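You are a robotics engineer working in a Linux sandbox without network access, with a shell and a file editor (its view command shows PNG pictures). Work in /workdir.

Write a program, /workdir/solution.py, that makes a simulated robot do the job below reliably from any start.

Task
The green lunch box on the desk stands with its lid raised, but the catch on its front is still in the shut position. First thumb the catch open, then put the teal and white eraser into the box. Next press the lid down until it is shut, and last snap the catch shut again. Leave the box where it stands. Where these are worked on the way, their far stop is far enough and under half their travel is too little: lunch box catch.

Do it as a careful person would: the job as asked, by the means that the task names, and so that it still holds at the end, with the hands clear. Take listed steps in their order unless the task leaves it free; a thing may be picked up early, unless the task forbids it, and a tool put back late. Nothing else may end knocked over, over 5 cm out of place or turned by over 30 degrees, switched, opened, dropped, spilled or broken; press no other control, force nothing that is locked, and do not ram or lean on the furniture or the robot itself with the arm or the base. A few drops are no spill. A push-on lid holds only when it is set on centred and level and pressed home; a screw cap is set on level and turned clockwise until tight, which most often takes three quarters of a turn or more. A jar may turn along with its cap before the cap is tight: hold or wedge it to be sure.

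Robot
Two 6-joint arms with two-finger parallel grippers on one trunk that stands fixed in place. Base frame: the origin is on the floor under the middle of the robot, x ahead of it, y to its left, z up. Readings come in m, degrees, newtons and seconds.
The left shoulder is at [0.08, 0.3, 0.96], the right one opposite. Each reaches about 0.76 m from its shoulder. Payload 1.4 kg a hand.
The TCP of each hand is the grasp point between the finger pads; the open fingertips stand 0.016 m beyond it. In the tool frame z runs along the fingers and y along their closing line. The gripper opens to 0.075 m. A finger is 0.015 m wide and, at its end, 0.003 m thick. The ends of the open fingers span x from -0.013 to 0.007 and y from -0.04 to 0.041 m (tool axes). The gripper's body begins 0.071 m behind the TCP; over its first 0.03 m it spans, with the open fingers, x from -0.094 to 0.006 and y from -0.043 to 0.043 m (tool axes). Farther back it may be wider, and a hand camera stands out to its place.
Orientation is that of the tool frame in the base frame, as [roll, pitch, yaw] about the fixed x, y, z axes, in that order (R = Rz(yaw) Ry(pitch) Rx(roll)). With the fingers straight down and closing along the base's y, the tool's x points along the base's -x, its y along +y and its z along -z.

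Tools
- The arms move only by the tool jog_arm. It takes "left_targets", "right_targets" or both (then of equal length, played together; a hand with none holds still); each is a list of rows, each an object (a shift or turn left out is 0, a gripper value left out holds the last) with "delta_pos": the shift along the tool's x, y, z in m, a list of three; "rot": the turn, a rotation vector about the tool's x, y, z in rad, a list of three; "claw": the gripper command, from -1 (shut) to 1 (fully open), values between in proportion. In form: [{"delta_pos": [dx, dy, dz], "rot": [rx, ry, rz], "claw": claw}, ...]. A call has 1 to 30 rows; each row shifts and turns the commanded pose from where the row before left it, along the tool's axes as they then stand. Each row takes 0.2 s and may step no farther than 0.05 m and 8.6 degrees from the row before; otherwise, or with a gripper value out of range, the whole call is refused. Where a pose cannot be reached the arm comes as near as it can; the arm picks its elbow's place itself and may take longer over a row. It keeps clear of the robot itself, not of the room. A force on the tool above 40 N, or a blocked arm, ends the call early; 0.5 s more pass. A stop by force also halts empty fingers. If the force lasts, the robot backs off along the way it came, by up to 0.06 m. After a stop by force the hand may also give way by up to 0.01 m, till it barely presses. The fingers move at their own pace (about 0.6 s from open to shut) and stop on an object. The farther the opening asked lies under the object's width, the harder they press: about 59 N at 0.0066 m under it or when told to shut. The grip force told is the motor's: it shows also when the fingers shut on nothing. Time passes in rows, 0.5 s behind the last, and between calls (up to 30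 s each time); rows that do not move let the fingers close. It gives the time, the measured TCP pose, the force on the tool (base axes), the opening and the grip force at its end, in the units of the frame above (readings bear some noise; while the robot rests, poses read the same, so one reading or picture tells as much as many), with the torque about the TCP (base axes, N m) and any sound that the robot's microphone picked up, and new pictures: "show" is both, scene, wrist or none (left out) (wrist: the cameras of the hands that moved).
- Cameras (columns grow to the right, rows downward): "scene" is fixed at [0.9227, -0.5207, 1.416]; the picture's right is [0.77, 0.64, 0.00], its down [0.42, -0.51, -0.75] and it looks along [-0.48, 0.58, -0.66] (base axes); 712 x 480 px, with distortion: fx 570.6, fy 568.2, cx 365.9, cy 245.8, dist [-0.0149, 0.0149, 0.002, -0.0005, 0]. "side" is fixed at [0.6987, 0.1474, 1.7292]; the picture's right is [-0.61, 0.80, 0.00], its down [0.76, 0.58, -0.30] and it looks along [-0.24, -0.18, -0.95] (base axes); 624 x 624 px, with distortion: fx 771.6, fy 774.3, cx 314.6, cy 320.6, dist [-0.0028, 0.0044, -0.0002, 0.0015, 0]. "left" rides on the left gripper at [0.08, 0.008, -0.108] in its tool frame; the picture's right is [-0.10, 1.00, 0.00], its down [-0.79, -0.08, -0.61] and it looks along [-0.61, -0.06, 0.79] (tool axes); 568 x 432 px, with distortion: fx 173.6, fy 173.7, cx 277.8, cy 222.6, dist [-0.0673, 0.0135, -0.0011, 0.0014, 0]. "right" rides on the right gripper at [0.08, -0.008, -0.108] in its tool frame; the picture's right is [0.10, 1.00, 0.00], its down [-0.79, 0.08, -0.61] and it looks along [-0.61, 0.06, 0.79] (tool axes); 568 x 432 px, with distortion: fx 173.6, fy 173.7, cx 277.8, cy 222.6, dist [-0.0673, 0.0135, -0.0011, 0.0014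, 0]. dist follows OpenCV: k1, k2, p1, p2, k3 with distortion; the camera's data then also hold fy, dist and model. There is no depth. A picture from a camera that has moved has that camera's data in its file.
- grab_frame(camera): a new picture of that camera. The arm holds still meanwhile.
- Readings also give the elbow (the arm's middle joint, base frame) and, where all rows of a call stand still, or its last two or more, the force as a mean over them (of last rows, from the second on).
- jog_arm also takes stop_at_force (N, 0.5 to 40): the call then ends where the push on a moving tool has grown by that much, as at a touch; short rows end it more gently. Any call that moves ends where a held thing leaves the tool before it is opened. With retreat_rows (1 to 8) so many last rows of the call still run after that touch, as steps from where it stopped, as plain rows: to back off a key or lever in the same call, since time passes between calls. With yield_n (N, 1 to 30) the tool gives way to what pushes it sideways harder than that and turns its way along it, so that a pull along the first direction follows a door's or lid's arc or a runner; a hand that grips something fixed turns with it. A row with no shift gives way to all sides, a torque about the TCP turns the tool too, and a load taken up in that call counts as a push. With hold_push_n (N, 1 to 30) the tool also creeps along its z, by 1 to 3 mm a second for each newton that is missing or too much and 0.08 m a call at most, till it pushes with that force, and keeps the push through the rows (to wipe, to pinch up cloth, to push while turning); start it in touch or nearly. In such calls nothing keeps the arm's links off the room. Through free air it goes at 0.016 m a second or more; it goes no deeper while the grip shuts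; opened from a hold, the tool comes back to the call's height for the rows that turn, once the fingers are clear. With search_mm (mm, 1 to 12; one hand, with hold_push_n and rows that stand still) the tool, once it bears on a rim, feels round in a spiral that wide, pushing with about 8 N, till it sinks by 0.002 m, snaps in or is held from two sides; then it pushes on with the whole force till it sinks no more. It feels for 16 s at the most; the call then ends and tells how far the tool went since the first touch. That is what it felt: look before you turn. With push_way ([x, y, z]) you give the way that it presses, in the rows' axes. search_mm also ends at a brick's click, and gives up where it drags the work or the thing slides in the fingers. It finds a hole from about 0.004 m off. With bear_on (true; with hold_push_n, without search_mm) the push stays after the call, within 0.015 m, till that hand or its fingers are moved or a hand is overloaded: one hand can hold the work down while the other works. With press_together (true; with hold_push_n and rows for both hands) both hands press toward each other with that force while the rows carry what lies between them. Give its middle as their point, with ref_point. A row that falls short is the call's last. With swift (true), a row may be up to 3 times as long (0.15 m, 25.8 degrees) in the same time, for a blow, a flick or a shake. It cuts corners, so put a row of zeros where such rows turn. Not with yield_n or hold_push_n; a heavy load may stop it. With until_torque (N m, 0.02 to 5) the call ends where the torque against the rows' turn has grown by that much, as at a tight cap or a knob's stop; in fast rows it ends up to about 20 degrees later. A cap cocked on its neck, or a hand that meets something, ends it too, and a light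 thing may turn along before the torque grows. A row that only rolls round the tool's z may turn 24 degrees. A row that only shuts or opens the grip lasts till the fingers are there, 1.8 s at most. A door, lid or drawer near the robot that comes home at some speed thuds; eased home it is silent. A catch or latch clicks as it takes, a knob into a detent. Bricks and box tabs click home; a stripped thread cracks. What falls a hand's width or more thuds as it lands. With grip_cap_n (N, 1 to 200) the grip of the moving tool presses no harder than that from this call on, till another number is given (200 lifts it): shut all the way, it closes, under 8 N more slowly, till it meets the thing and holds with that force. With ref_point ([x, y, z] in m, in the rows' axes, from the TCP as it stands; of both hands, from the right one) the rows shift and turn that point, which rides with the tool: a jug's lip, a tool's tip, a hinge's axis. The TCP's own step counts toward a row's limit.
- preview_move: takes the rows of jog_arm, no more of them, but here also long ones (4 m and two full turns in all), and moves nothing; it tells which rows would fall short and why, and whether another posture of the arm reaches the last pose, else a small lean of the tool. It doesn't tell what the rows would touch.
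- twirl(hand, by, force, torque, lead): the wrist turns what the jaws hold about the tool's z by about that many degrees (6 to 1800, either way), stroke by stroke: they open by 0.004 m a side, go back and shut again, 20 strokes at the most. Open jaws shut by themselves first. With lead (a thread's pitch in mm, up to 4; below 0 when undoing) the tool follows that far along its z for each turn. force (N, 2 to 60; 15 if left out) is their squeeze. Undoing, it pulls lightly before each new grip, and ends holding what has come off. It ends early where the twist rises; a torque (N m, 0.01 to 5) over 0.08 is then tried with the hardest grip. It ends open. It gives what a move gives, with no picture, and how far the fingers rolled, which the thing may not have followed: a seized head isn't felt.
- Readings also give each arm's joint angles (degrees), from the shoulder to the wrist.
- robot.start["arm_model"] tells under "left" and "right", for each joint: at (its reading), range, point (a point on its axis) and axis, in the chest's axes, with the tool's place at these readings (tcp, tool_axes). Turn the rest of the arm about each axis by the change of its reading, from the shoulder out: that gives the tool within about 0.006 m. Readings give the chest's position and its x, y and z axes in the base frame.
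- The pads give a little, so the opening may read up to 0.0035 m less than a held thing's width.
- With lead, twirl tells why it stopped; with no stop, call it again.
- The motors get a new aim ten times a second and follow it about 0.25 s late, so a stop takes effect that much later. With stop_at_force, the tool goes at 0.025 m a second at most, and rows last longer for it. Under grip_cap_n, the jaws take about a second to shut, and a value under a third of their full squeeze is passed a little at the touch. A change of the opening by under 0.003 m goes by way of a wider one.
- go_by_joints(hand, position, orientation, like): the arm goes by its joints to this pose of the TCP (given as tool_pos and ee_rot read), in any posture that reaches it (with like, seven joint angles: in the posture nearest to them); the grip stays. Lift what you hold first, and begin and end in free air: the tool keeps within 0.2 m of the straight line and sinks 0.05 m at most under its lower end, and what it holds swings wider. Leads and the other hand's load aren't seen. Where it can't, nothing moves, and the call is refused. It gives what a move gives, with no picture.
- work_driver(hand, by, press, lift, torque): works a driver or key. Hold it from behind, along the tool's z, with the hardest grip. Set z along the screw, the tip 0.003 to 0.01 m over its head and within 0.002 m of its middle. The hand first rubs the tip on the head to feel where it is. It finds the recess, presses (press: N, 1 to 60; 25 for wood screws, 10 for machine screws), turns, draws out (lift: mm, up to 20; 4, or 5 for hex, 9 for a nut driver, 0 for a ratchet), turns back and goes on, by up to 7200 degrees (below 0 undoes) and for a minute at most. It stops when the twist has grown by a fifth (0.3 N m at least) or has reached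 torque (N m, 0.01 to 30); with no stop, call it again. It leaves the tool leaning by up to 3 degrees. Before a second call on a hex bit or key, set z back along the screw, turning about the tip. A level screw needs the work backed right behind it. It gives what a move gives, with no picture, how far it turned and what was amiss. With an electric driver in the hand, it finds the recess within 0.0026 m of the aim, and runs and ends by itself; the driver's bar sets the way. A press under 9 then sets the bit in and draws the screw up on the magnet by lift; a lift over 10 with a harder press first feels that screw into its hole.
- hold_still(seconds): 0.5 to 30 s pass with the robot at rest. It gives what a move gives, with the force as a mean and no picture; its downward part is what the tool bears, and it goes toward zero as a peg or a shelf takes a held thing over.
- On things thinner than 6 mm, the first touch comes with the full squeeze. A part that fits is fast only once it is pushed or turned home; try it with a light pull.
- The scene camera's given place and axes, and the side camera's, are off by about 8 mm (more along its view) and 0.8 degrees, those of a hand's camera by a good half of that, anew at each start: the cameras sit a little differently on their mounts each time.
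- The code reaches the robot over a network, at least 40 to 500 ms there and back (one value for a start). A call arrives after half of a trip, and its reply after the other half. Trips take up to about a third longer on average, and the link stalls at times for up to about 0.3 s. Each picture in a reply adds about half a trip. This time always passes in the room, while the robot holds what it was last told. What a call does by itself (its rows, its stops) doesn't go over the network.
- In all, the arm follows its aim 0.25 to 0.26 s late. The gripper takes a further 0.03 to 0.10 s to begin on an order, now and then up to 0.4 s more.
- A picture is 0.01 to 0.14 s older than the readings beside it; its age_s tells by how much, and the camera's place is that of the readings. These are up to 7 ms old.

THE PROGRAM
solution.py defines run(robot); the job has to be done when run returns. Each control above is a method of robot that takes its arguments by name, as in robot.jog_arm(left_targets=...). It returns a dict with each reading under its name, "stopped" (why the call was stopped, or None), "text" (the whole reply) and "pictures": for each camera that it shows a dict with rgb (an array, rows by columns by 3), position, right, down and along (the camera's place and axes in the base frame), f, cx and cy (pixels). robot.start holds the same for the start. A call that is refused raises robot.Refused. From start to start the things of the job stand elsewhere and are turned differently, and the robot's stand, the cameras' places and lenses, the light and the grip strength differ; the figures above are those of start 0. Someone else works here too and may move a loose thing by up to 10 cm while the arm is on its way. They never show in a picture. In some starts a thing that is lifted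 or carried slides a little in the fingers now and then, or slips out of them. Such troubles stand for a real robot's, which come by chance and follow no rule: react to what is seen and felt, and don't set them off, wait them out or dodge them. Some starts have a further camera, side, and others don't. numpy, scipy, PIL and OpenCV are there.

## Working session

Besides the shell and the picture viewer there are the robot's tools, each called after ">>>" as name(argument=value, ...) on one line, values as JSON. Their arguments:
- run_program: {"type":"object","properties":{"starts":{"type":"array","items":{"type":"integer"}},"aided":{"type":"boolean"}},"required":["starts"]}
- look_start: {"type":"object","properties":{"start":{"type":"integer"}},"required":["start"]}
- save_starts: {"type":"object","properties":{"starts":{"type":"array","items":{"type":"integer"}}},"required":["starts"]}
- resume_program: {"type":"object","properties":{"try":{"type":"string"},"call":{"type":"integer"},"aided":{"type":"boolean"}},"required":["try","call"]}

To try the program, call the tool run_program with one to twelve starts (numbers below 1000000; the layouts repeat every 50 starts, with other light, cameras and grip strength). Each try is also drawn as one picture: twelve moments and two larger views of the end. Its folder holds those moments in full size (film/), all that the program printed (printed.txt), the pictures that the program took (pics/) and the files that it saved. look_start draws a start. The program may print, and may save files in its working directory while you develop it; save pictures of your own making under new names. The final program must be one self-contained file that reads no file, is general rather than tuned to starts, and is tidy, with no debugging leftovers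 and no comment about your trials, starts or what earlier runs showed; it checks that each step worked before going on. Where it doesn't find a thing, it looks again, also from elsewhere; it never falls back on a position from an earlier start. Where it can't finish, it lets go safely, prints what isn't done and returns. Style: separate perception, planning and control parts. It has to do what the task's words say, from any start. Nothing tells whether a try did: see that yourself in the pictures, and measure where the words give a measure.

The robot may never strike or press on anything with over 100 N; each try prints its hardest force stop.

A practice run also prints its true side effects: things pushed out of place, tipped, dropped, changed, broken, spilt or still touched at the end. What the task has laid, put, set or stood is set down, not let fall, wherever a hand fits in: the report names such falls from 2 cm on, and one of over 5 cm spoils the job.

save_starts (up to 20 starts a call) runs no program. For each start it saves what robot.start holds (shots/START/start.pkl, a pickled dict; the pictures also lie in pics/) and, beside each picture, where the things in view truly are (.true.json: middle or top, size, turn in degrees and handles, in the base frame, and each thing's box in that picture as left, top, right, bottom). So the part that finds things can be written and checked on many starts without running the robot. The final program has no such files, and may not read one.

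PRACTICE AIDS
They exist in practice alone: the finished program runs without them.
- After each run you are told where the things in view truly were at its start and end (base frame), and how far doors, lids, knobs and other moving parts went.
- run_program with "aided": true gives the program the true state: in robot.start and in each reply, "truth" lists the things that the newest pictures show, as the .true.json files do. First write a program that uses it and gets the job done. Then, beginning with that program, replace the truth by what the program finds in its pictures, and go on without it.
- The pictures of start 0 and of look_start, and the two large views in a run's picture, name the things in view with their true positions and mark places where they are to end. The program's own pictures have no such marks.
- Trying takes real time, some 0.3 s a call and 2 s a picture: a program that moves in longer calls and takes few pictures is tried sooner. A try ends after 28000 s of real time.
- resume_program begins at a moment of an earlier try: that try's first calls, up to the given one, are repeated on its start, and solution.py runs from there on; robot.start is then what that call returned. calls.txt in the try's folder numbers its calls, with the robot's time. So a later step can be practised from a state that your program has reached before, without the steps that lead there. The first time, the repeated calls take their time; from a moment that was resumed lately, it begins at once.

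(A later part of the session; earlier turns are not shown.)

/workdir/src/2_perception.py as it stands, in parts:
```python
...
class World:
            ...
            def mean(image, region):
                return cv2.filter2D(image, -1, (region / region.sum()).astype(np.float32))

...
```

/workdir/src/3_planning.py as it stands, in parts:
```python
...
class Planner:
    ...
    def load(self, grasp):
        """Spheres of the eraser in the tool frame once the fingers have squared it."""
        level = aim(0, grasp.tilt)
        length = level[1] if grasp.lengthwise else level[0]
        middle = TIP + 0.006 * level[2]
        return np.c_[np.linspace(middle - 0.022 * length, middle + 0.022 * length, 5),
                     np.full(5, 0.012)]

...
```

>>> run_program(starts=[0,12,28], aided=true)

```text
start 0: the program ran to its end; ended at 311 s after 157 calls; force stops 0; side effects: none; picture: runs/010_start0/film.png
truly, at the start (base frame, m): lunch box catch middle [0.582, -0.099, 0.807], turned to 0.0 degrees (shut 0.0, open 80.0); eraser middle [0.593, 0.167, 0.766], turned 87.0 degrees; lunch box middle [0.659, -0.086, 0.781], turned -80.0 degrees; lunch box lid middle [0.732, -0.073, 0.881], turned to 75.0 degrees (shut 0.0, open 105.0); coin middle [0.75, 0.25, 0.761], turned -90.0 degrees; tumbler middle [0.78, -0.27, 0.806], turned -90.0 degrees; sponge middle [0.77, -0.51, 0.778]; rear wheel middle [0.808, 0.41, 0.766], turned to 0.0 degrees (shut 0.0, open 360.0); toy car middle [0.815, 0.39, 0.773], turned -70.0 degrees; front wheel middle [0.822, 0.37, 0.766], turned to 0.0 degrees (shut 0.0, open 360.0)
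truly, at the end (base frame, m): lunch box catch middle [0.584, -0.096, 0.807], turned to 0.0 degrees (shut 0.0, open 80.0); lunch box middle [0.662, -0.086, 0.781], turned -82.0 degrees; lunch box lid middle [0.659, -0.086, 0.827], turned to -0.0 degrees (shut 0.0, open 105.0)
truly, parts that move: lunch box catch turns from 0 (shut) to 80 (open) degrees: 0 at the start, 0 to 80 on the way, 0 at the end; lunch box lid turns from 0 (shut) to 105 (open) degrees: 75 at the start, -0 to 105 on the way, -0 at the end; rear wheel turns from 0 (shut) to 360 (open) degrees: 0 at the start, 0 to 0 on the way, 0 at the end; front wheel turns from 0 (shut) to 360 (open) degrees: 0 at the start, 0 to 0 on the way, 0 at the end; right hutch drawer slides from 0 (shut) to 150 (open) mm: 0 at the start, 0 to 0 on the way, 0 at the end; radio tuning knob turns from 0 (shut) to 270 (open) degrees: 0 at the start, 0 to 0 on the way, 0 at the end; radio volume knob turns from 0 (shut) to 270 (open) degrees: 0 at the start, 0 to 0 on the way, 0 at the end
Trying again to shut the lid: the box is not where it was.
Done: the eraser is in the lunch box, and lid and catch are shut.
calls 157 real 601

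start 12: the program ran to its end; ended at 273 s after 144 calls; force stops 0; side effects: none; picture: runs/010_start12/film.png
truly, at the start (base frame, m): lunch box catch middle [0.534, -0.102, 0.807], turned to 0.0 degrees (shut 0.0, open 80.0); eraser middle [0.568, 0.209, 0.766], turned 65.0 degrees; lunch box middle [0.611, -0.09, 0.781], turned -81.0 degrees; lunch box lid middle [0.684, -0.079, 0.881], turned to 75.0 degrees (shut 0.0, open 105.0); coin middle [0.75, 0.25, 0.761], turned -90.0 degrees; tumbler middle [0.78, -0.27, 0.806], turned -90.0 degrees; rear wheel middle [0.791, 0.41, 0.766], turned to 0.0 degrees (shut 0.0, open 360.0); toy car middle [0.798, 0.39, 0.773], turned -70.0 degrees; front wheel middle [0.805, 0.37, 0.766], turned to 0.0 degrees (shut 0.0, open 360.0); sponge middle [0.77, -0.51, 0.778]
truly, at the end (base frame, m): lunch box catch middle [0.534, -0.101, 0.807], turned to 0.0 degrees (shut 0.0, open 80.0); lunch box middle [0.612, -0.09, 0.781], turned -82.0 degrees; lunch box lid middle [0.609, -0.091, 0.827], turned to -0.0 degrees (shut 0.0, open 105.0)
truly, parts that move: lunch box catch turns from 0 (shut) to 80 (open) degrees: 0 at the start, 0 to 80 on the way, 0 at the end; lunch box lid turns from 0 (shut) to 105 (open) degrees: 75 at the start, -0 to 105 on the way, -0 at the end; rear wheel turns from 0 (shut) to 360 (open) degrees: 0 at the start, 0 to 0 on the way, 0 at the end; front wheel turns from 0 (shut) to 360 (open) degrees: 0 at the start, 0 to 0 on the way, 0 at the end; right hutch drawer slides from 0 (shut) to 150 (open) mm: 0 at the start, 0 to 0 on the way, 0 at the end; radio volume knob turns from 0 (shut) to 270 (open) degrees: 0 at the start, 0 to 0 on the way, 0 at the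 end
Done: the eraser is in the lunch box, and lid and catch are shut.
calls 144 real 537

start 28: the program ran to its end; ended at 347 s after 149 calls; force stops 0; side effects: none; picture: runs/010_start28/film.png
truly, at the start (base frame, m): lunch box catch middle [0.373, -0.147, 0.807], turned to 0.0 degrees (shut 0.0, open 80.0); eraser middle [0.508, 0.116, 0.766], turned 86.0 degrees; lunch box middle [0.45, -0.133, 0.781], turned -80.0 degrees; lunch box lid middle [0.523, -0.12, 0.881], turned to 75.0 degrees (shut 0.0, open 105.0); toy car middle [0.604, 0.39, 0.773], turned -70.0 degrees; front wheel middle [0.611, 0.37, 0.766], turned to 0.0 degrees (shut 0.0, open 360.0); rear wheel middle [0.597, 0.41, 0.766], turned to 0.0 degrees (shut 0.0, open 360.0); coin middle [0.65, 0.25, 0.761], turned -90.0 degrees; tumbler middle [0.68, -0.27, 0.806], turned -90.0 degrees; letter block middle [0.714, 0.35, 0.777], turned -102.0 degrees; pencil middle [0.664, 0.09, 0.764], turned -8.0 degrees; sponge middle [0.67, -0.51, 0.778]; coin middle [0.73, 0.25, 0.761], turned -90.0 degrees; coin middle [0.74, 0.195, 0.761], turned -90.0 degrees; water bottle middle [0.78, -0.37, 0.866], turned -90.0 degrees; notebook middle [0.679, -0.05, 0.766], turned -86.0 degrees
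truly, at the end (base frame, m): lunch box catch middle [0.373, -0.146, 0.807], turned to 0.0 degrees (shut 0.0, open 80.0); lunch box middle [0.45, -0.133, 0.781], turned -80.0 degrees; lunch box lid middle [0.447, -0.133, 0.827], turned to -0.0 degrees (shut 0.0, open 105.0); rear wheel middle [0.597, 0.41, 0.766], turned to 0.0 degrees (shut 0.0, open 360.0); toy car middle [0.604, 0.39, 0.773], turned -70.0 degrees; front wheel middle [0.611, 0.37, 0.766], turned to 0.0 degrees (shut 0.0, open 360.0); coin middle [0.65, 0.25, 0.761], turned -90.0 degrees; tumbler middle [0.68, -0.27, 0.806], turned -90.0 degrees; sponge middle [0.67, -0.51, 0.778]; letter block middle [0.714, 0.35, 0.777], turned -102.0 degrees; baseball cap middle [0.695, 0.537, 0.811], turned -65.0 degrees; lid middle [0.78, -0.37, 0.97], turned -90.0 degrees; coin middle [0.73, 0.25, 0.761], turned -90.0 degrees
truly, parts that move: lunch box catch turns from 0 (shut) to 80 (open) degrees: 0 at the start, 0 to 80 on the way, 0 at the end; lunch box lid turns from 0 (shut) to 105 (open) degrees: 75 at the start, -0 to 105 on the way, -0 at the end; front wheel turns from 0 (shut) to 360 (open) degrees: 0 at the start, 0 to 0 on the way, 0 at the end; rear wheel turns from 0 (shut) to 360 (open) degrees: 0 at the start, 0 to 0 on the way, 0 at the end
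Trying again to put the eraser into the box: the eraser is not where it was.
Done: the eraser is in the lunch box, and lid and catch are shut.
calls 149 real 633
```

```bash
cd /workdir; cat > dev/tr.sh <<'E'
# usage: tr.sh rundir from to : compact trace
awk -v a=$2 -v b=$3 '{n=$1+0; if($1=="!")n=$2+0; if(n>0)c=n; if(c>=a&&c<=b)print}' /workdir/runs/$1/trace.txt | sed "s/\['//;s/', '/ /g;s/'\]//;s/  */ /g;s/\.approach/.ap/;s/\.travel/.tr/;s/hold_down/hd/;s/ tilt 0//;s/ op 0$//" | cut -c1-190
E
for s in 0 12 28; do echo == $s; sh dev/tr.sh 010_start$s 0 999 | grep -E 'PAIR|>>>|ERASER|False|!' | cut -c1-130; sh dev/tr.sh 010_start$s 0 999 | grep -m1 -B4 'true.*lid 105'; done
cat > dev/u10.py <<'E'
import pickle,numpy as np,sys
np.set_printoptions(precision=2,suppress=True,linewidth=200)
for f in sys.argv[1:]:
  J=pickle.load(open(f'runs/{f}/log.pkl','rb'))['joints']
  for side in('left','right'):
    R=[j for j in J if j[1]==side];o=[]
    for k in range(6):
        up=[];dn=[]
        for a,b in zip(R,R[1:]):
            if not b[2].endswith(('travel','approach')): continue
            d=b[4][k]-a[4][k]
            if abs(d)>1 and np.sign(d)==b[5][k]: (up if d>0 else dn).append(b[3][k]-b[4][k])
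        o.append(f'{np.mean(up):.2f}~{np.std(up):.2f}/{np.mean(dn):.2f}~{np.std(dn):.2f}')
    print(f,side[0],*o)
E
python3 dev/u10.py 010_start0 010_start12 010_start28 2>/dev/null
```

```text
== 0
PAIR left 6.1 (-25,45,7 a-41 t40 r-45) right 2.3 (-93,0,30 a10 t55 r0)
 48 ERASER[7] True left hits 1.00 at 0.597 0.169 92 ([0.593, 0.167, 0.766], 87.0, 0)
 50 ERASER[9] True left hits 0.92 at 0.596 0.171 88 ([0.593, 0.167, 0.766], 87.0, 0)
 52 ERASER[11] True left hits 0.97 at 0.596 0.173 87 ([0.593, 0.167, 0.766], 87.0, 0)
 73 ERASER[14] False right hits nan at 0.596 0.173 87 ([0.648, -0.045, 0.77], 150.0, 0)
 73 ERASER[15] True scene hits 0.95 at 0.649 -0.040 149 ([0.648, -0.045, 0.77], 150.0, 0)
 87 BOX[18] False ri [1.] jump [0. 0. 0.] box 0.660 -0.086 9.2 lid 103.7 catch 80.0 | true [0.662, -0.086] 9.0 tilt 6 lid 105.0 ca
>>> Trying again to shut the lid: the box is not where it was.
 ! 117 {'heard': 'click'}
PAIR left 2.1 (-35,60,79 a-38 t50 r0) right 0.0 (-80,0,50 a0 t50 r90)
 ! 143 {'heard': 'click'}
>>> Done: the eraser is in the lunch box, and lid and catch are shut.
34 56s r oc (-81,1,28 a11 t48 r0) F [-2.4 -0.4 -3.6]
35 60s r oc (-90,1,35 a10 t56 r0) F [ 1.9 0.2 -2.2]
36 61s r oc (-90,0,35 a10 t56 r-0) F [ 0.3 0. -2.2]
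37 65s r oc (-58,3,96 a10 t54 r-0) F [-2.4 -0.1 2.5]
 40 BOX[5] True ri sc si [8. 6. 7.] jump [0.4 3.7 0.1] box 0.661 -0.086 9.1 lid 103.8 catch 80.0 | true [0.658, -0.087] 9.0 lid 105.0 catch 80.0
== 12
PAIR left 5.2 (-25,45,7 a-57 t40 r-45) right 1.0 (-93,0,30 a0 t45 r0)
 49 ERASER[7] True left hits 0.92 at 0.573 0.205 51 ([0.568, 0.209, 0.766], 65.0, 0)
 51 ERASER[9] True left hits 0.97 at 0.572 0.211 64 ([0.568, 0.209, 0.766], 65.0, 0)
 53 BOX[10] False le [nan] jump [0. 0. 0.] box 0.613 -0.093 8.4 lid 104.5 catch 77.2 | true [0.611, -0.091] 8.0 lid 105.0 catch 80
 53 ERASER[11] True left hits 0.87 at 0.574 0.213 63 ([0.568, 0.209, 0.766], 65.0, 0)
 77 ERASER[14] True right hits 0.90 at 0.610 -0.047 -45 ([0.599, -0.05, 0.77], -18.0, 0)
 ! 102 {'heard': 'click'}
PAIR right 0.9 (-35,-35,77 a10 t20 r-45) left 0.5 (-80,0,50 a-10 t55 r90)
 ! 130 {'heard': 'click'}
>>> Done: the eraser is in the lunch box, and lid and catch are shut.
35 57s r oc (-87,-2,31 a-0 t38 r-2) F [-2.1 -0.2 -3.7]
36 61s r oc (-88,1,33 a1 t46 r1) F [-0.4 -0.4 -0.1]
37 62s r oc (-88,0,33 a0 t46 r1) F [-1.7 -0.4 -0.2]
38 65s r oc (-54,2,99 a0 t46 r0) F [-0.6 0. -0.4]
 41 BOX[5] True ri sc si [8. 8. 6.] jump [-0.1 3.3 0. ] box 0.612 -0.093 8.5 lid 104.7 catch 77.2 | true [0.61, -0.091] 8.0 lid 105.0 catch 80.0
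== 28
PAIR left 5.7 (-25,45,7 a-58 t40 r-45) right 0.3 (-93,0,30 a-10 t20 r0)
 44 ERASER[7] True scene hits 1.00 at 0.509 0.110 86 ([0.508, 0.116, 0.766], 86.0, 0)
 46 ERASER[9] True left hits 0.83 at 0.507 0.112 86 ([0.508, 0.116, 0.766], 86.0, 0)
>>> Trying again to put the eraser into the box: the eraser is not where it was.
 59 ERASER[13] True scene hits 0.93 at 0.459 0.098 82 ([0.458, 0.104, 0.766], 83.0, 0)
 61 BOX[14] False ri [0.] jump [0. 0. 0.] box 0.446 -0.138 9.6 lid 104.7 catch 75.1 | true [0.45, -0.133] 10.0 lid 105.0 catch 74.
 61 ERASER[15] True right hits 1.00 at 0.456 0.107 83 ([0.458, 0.104, 0.766], 83.0, 0)
 63 BOX[16] False ri [nan] jump [0. 0. 0.] box 0.446 -0.138 9.6 lid 104.7 catch 75.1 | true [0.45, -0.133] 10.0 lid 105.0 catch 74
 63 ERASER[17] True right hits 1.00 at 0.457 0.108 81 ([0.458, 0.104, 0.766], 83.0, 0)
 85 ERASER[20] True scene hits 1.00 at 0.440 -0.143 22 ([0.443, -0.135, 0.77], 22.0, 0)
 ! 106 {'heard': 'click'}
PAIR right 0.6 (-10,-35,77 a9 t20 r-45) left 1.8 (-80,0,50 a-20 t50 r90)
 ! 135 {'heard': 'click'}
>>> Done: the eraser is in the lunch box, and lid and catch are shut.
30 64s r oc (-82,-3,45 a-13 t16 r-4) F [-0.5 0.3 -2.6]
31 67s r oc (-91,2,33 a-9 t21 r1) F [ 1. 0.1 -4.7]
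32 68s r oc (-91,1,33 a-9 t21 r1) F [ 0.1 0.1 -3.2]
33 70s r oc (-60,-1,96 a-9 t21 r0) F [-0.4 0.1 -0.6]
 36 BOX[5] True ri sc si [8. 6. 6.] jump [0.5 0.4 0.2] box 0.447 -0.138 9.7 lid 104.5 catch 67.9 | true [0.45, -0.133] 10.0 lid 105.0 catch 74.4
010_start0 l 0.17~0.04/-0.18~0.05 0.85~0.16/-0.60~0.15 0.51~0.22/-0.70~0.35 0.15~0.27/-0.17~0.23 0.36~0.23/-0.24~0.17 0.20~0.03/-0.21~0.23
010_start0 r 0.39~0.04/-0.05~0.06 0.78~0.08/-0.61~0.03 0.38~0.02/-0.67~0.22 0.46~0.27/-0.39~0.30 0.43~0.05/-0.28~0.05 0.37~0.04/0.09~0.11
010_start12 l 0.17~0.07/-0.13~0.15 0.65~0.22/-0.40~0.42 0.44~0.61/-0.63~0.45 0.32~0.27/0.08~0.45 0.52~0.05/-0.15~0.15 0.30~0.06/0.01~0.17
010_start12 r -0.20~0.06/-0.19~0.09 0.76~0.45/-0.46~0.05 0.31~0.06/-0.25~0.69 -0.08~0.40/-0.60~0.39 -0.03~0.08/-0.38~0.14 0.08~0.07/-0.36~0.27
010_start28 l 0.39~0.09/-0.33~0.15 0.45~0.22/-0.54~0.01 0.16~0.04/-0.13~0.21 0.36~0.22/-0.12~0.40 0.38~0.37/-0.49~0.10 0.67~0.00/-0.27~0.27
010_start28 r 0.13~0.04/-0.21~0.17 0.59~0.30/-0.42~0.34 0.37~0.32/-0.59~0.59 0.36~0.27/-0.63~0.30 0.12~0.07/-0.41~0.11 0.15~0.10/-0.33~0.21
```

```bash
cd /workdir; sh dev/tr.sh 010_start0 24 36;  sh dev/tr.sh 010_start0 49 118 | cut -c1-150
```

```text
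 24 BOX[3] True ri sc si [9. 8. 7.] jump [ 5.1 -9.9 -1.8] box 0.662 -0.084 9.7 lid 75.0 catch 0.9 | true [0.659, -0.086] 10.0 lid 75.2 catch 0.0
25 43s r oc.ap (-58,1,100 a10 t55 r-0) F [ 1.8 0.5 -1.2]
26 45s r oc (-51,4,72 a10 t55 r0) F [ 2.8 0.6 -1.8]
 27 BOX[4] True ri [8.] jump [0.9 0.4 0.4] box 0.662 -0.085 9.8 lid 74.3 catch 0.9 | true [0.659, -0.086] 10.0 lid 75.3 catch 0.0
28 47s r oc (-49,2,61 a10 t56 r-0) F [ 1. 0.3 -1.7]
29 48s r oc (-56,3,55 a10 t55 r-0) F [-2.1 -0.1 2.3]
30 50s r oc (-56,3,53 a10 t55 r0) F [-3.7 -0.5 0.1]
31 51s r oc (-57,3,53 a10 t55 r0) F [-4.2 -0.6 -0.6]
32 53s r oc (-58,4,52 a10 t55 r0) F [-5.1 -0.7 -1.2]
33 54s r oc (-61,3,51 a10 t54 r0) F [-4. -0.5 -3.3]
34 56s r oc (-81,1,28 a11 t48 r0) F [-2.4 -0.4 -3.6]
35 60s r oc (-90,1,35 a10 t56 r0) F [ 1.9 0.2 -2.2]
36 61s r oc (-90,0,35 a10 t56 r-0) F [ 0.3 0. -2.2]
49 110s l se.pick.tr (-20,260,81 a-72 t40 r1) F [-0.3 -0.5 -0.4] op 75
 50 BOX[8] True le [8.] jump [-0.2 2.1 -3.9] box 0.660 -0.086 9.1 lid 103.9 catch 80.0 | true [0.658, -0.087] 9.0 lid 105.0 catch 80.0
 50 ERASER[9] True left hits 0.92 at 0.596 0.171 88 ([0.593, 0.167, 0.766], 87.0, 0)
51 116s l se.pick (-21,261,34 a-77 t40 r-0) F [ 0.4 -0.4 0.2] op 75
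 52 BOX[10] True le [8.] jump [-0.3 0.2 0.4] box 0.660 -0.086 9.2 lid 104.9 catch 80.0 | true [0.658, -0.087] 9.0 lid 105.0 catch 80.0
 52 ERASER[11] True left hits 0.97 at 0.596 0.173 87 ([0.593, 0.167, 0.766], 87.0, 0)
53 121s l se.pick (-23,261,21 a-78 t40 r-0) F [ 0.1 0.1 -0.3] op 58
54 122s l se.pick (-21,262,22 a-77 t40 r-1) F [ 0.3 -0. -0.4] op 58
55 124s l se.pick (-20,262,7 a-76 t40 r1) F [-0.1 -0.1 -1. ] op 58
56 124s l se.pick (-22,262,4 a-78 t40 r-0) F [ 0.2 0.1 -0.1] op 58
58 130s l se.pick (-23,263,55 a-78 t39 r-2) F [0.1 0.9 2.1] op 21
59 134s l se.put.tr (-0,37,82 a-40 t51 r-1) F [ 0.7 -0. -1.4] op 21
 60 BOX[12] True le [8.] jump [-1.6 -3.7 -2.9] box 0.660 -0.085 9.0 lid 104.5 catch 80.0 | true [0.658, -0.087] 9.0 lid 105.0 catch 80.0
61 136s l se.put (-0,41,38 a-39 t50 r0) F [ 1. -1.1 -1.3] op 21
62 137s l se.put (-1,40,39 a-40 t50 r-0) F [ 0.5 -0.3 0.2] op 21
63 140s l se.put (1,41,14 a-39 t50 r0) F [ 2.1 -1.7 -2.6] op 21
64 141s l se.put (2,37,14 a-40 t51 r-0) F [-0.2 -0.1 -0.9] op 21
65 142s l se.put (2,39,14 a-40 t51 r-0) F [-0.3 0.2 -0.3] op 21
66 143s l se.put (0,39,14 a-40 t50 r-0) F [ 0.4 -0.2 -0.9] op 21
68 147s l se.put (-3,43,59 a-39 t48 r0) F [-1.1 1. 2.7] op 36
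69 152s l se.put.park.tr (-254,492,157 a-11 t11 r3) F [-0.5 -0.4 -0.4] op 36
 73 BOX[13] True sc si le ri [7. 7. 7. 6.] jump [1.8 1.5 3.4] [-0.6 0.6 0.3] box 0.660 -0.086 9.1 lid 103.7 catch 80.0 | true [0.658, -0.087] 9.0 lid 
 73 ERASER[14] False right hits nan at 0.596 0.173 87 ([0.648, -0.045, 0.77], 150.0, 0)
 73 ERASER[15] True scene hits 0.95 at 0.649 -0.040 149 ([0.648, -0.045, 0.77], 150.0, 0)
 77 BOX[16] True le ri sc si [7. 6. 7. 7.] jump [-0.8 0.7 -0.4] [-0.5 0. 0.2] box 0.660 -0.086 9.1 lid 103.6 catch 80.0 | true [0.658, -0.087] 9.0 lid
78 181s r sl.ap.tr (61,-1,194 a0 t75 r90) F [11.7 2.5 -2.7] op 50
 81 BOX[17] True ri sc si [8. 6. 7.] jump [ 2.9 1.5 -0.2] box 0.660 -0.086 9.2 lid 103.7 catch 80.0 | true [0.658, -0.087] 9.0 lid 105.0 catch 80.0
82 184s r sl.ap (75,-0,181 a-0 t75 r90) F [1. 0.3 0.3] op 50
83 187s r sl (147,3,164 a0 t75 r90) F [-5.2 -1.2 0.6] op 50
84 188s r sl (147,2,164 a0 t75 r90) F [-1.3 -0.4 0.1] op 50
85 189s r sl (147,0,158 a0 t75 r90) F [-4.8 -1.4 0.7] op 50
86 190s r sl (146,0,158 a0 t75 r90) F [-3.7 -1.1 0.7] op 50
 87 BOX[18] False ri [1.] jump [0. 0. 0.] box 0.660 -0.086 9.2 lid 103.7 catch 80.0 | true [0.662, -0.086] 9.0 tilt 6 lid 105.0 catch 80.0
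>>> Trying again to shut the lid: the box is not where it was.
88 191s r withdraw (146,0,159 a0 t74 r90) F [ 2. 0.4 -0.1] op 50
89 194s r withdraw (71,-5,175 a-0 t74 r90) F [-0.5 -0.1 0.7] op 50
90 200s r withdraw.park.tr (-367,-219,158 a-8 t10 r-4) F [0.2 0.5 0. ] op 50
 94 BOX[19] True sc si le ri [7. 7. 7. 7.] jump [-3.2 -1.9 0.1] [ 7.4 -6.5 0.1] box 0.662 -0.086 9.2 lid 103.6 catch 77.9 | true [0.66, -0.087] 9.0 li
 98 BOX[20] True le ri sc si [7. 7. 7. 7.] jump [ 0.2 0.4 -0.2] [0.1 0. 0.1] box 0.662 -0.086 9.2 lid 103.6 catch 77.9 | true [0.66, -0.087] 9.0 lid 1
99 218s r sl.ap.tr (61,-1,195 a0 t75 r90) F [11.3 2.5 -2.7] op 50
 102 BOX[21] True ri sc si [8. 6. 7.] jump [ 0. 1.2 -2.2] box 0.662 -0.086 9.2 lid 103.6 catch 77.9 | true [0.66, -0.087] 9.0 lid 105.0 catch 80.0
103 221s r sl.ap (75,-0,183 a-0 t75 r90) F [ 0.5 0.3 -0.1] op 50
104 223s r sl (146,4,162 a0 t75 r90) F [-6.8 -1.5 1.3] op 50
105 224s r sl (147,3,160 a0 t75 r90) F [-1. -0.4 0.2] op 50
106 225s r sl (147,0,159 a0 t75 r90) F [-2.1 -0.9 0.2] op 50
107 226s r sl (146,-1,157 a-0 t75 r90) F [-2.8 -0.8 0.4] op 50
 108 BOX[22] True ri [7.] jump [-4.3 4.3 -3.2] box 0.663 -0.087 9.4 lid 105.0 catch 77.9 | true [0.664, -0.086] 10.0 tilt 6 lid 105.0 catch 80.0
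110 235s r sl (25,-3,151 a-0 t68 r90) F [-0.3 0.1 -0.2] op 50
 113 BOX[23] True ri sc si [7. 8. 8.] jump [-0.8 -4.6 2.5] box 0.666 -0.085 8.1 lid 63.7 catch 77.9 | true [0.664, -0.086] 8.0 lid 63.3 catch 80.0
114 241s r sl (-34,-6,98 a-1 t58 r90) F [ 5.5 2. -2.5] op 75
 115 BOX[24] True ri [9.] jump [ 1.6 -2. 0.7] box 0.665 -0.084 7.9 lid 12.8 catch 77.9 | true [0.662, -0.086] 8.0 lid 12.3 catch 80.0
116 243s r sl (-40,-1,84 a0 t58 r90) F [ 4.5 1.2 -2. ] op 75
 ! 117 {'heard': 'click'}
117 245s r sl (-65,2,82 a0 t58 r90) F [-5.5 -1.8 3. ] op 75
118 247s r sl (-94,-0,127 a0 t59 r90) F [-2.1 -0.7 0.8] op 75
```

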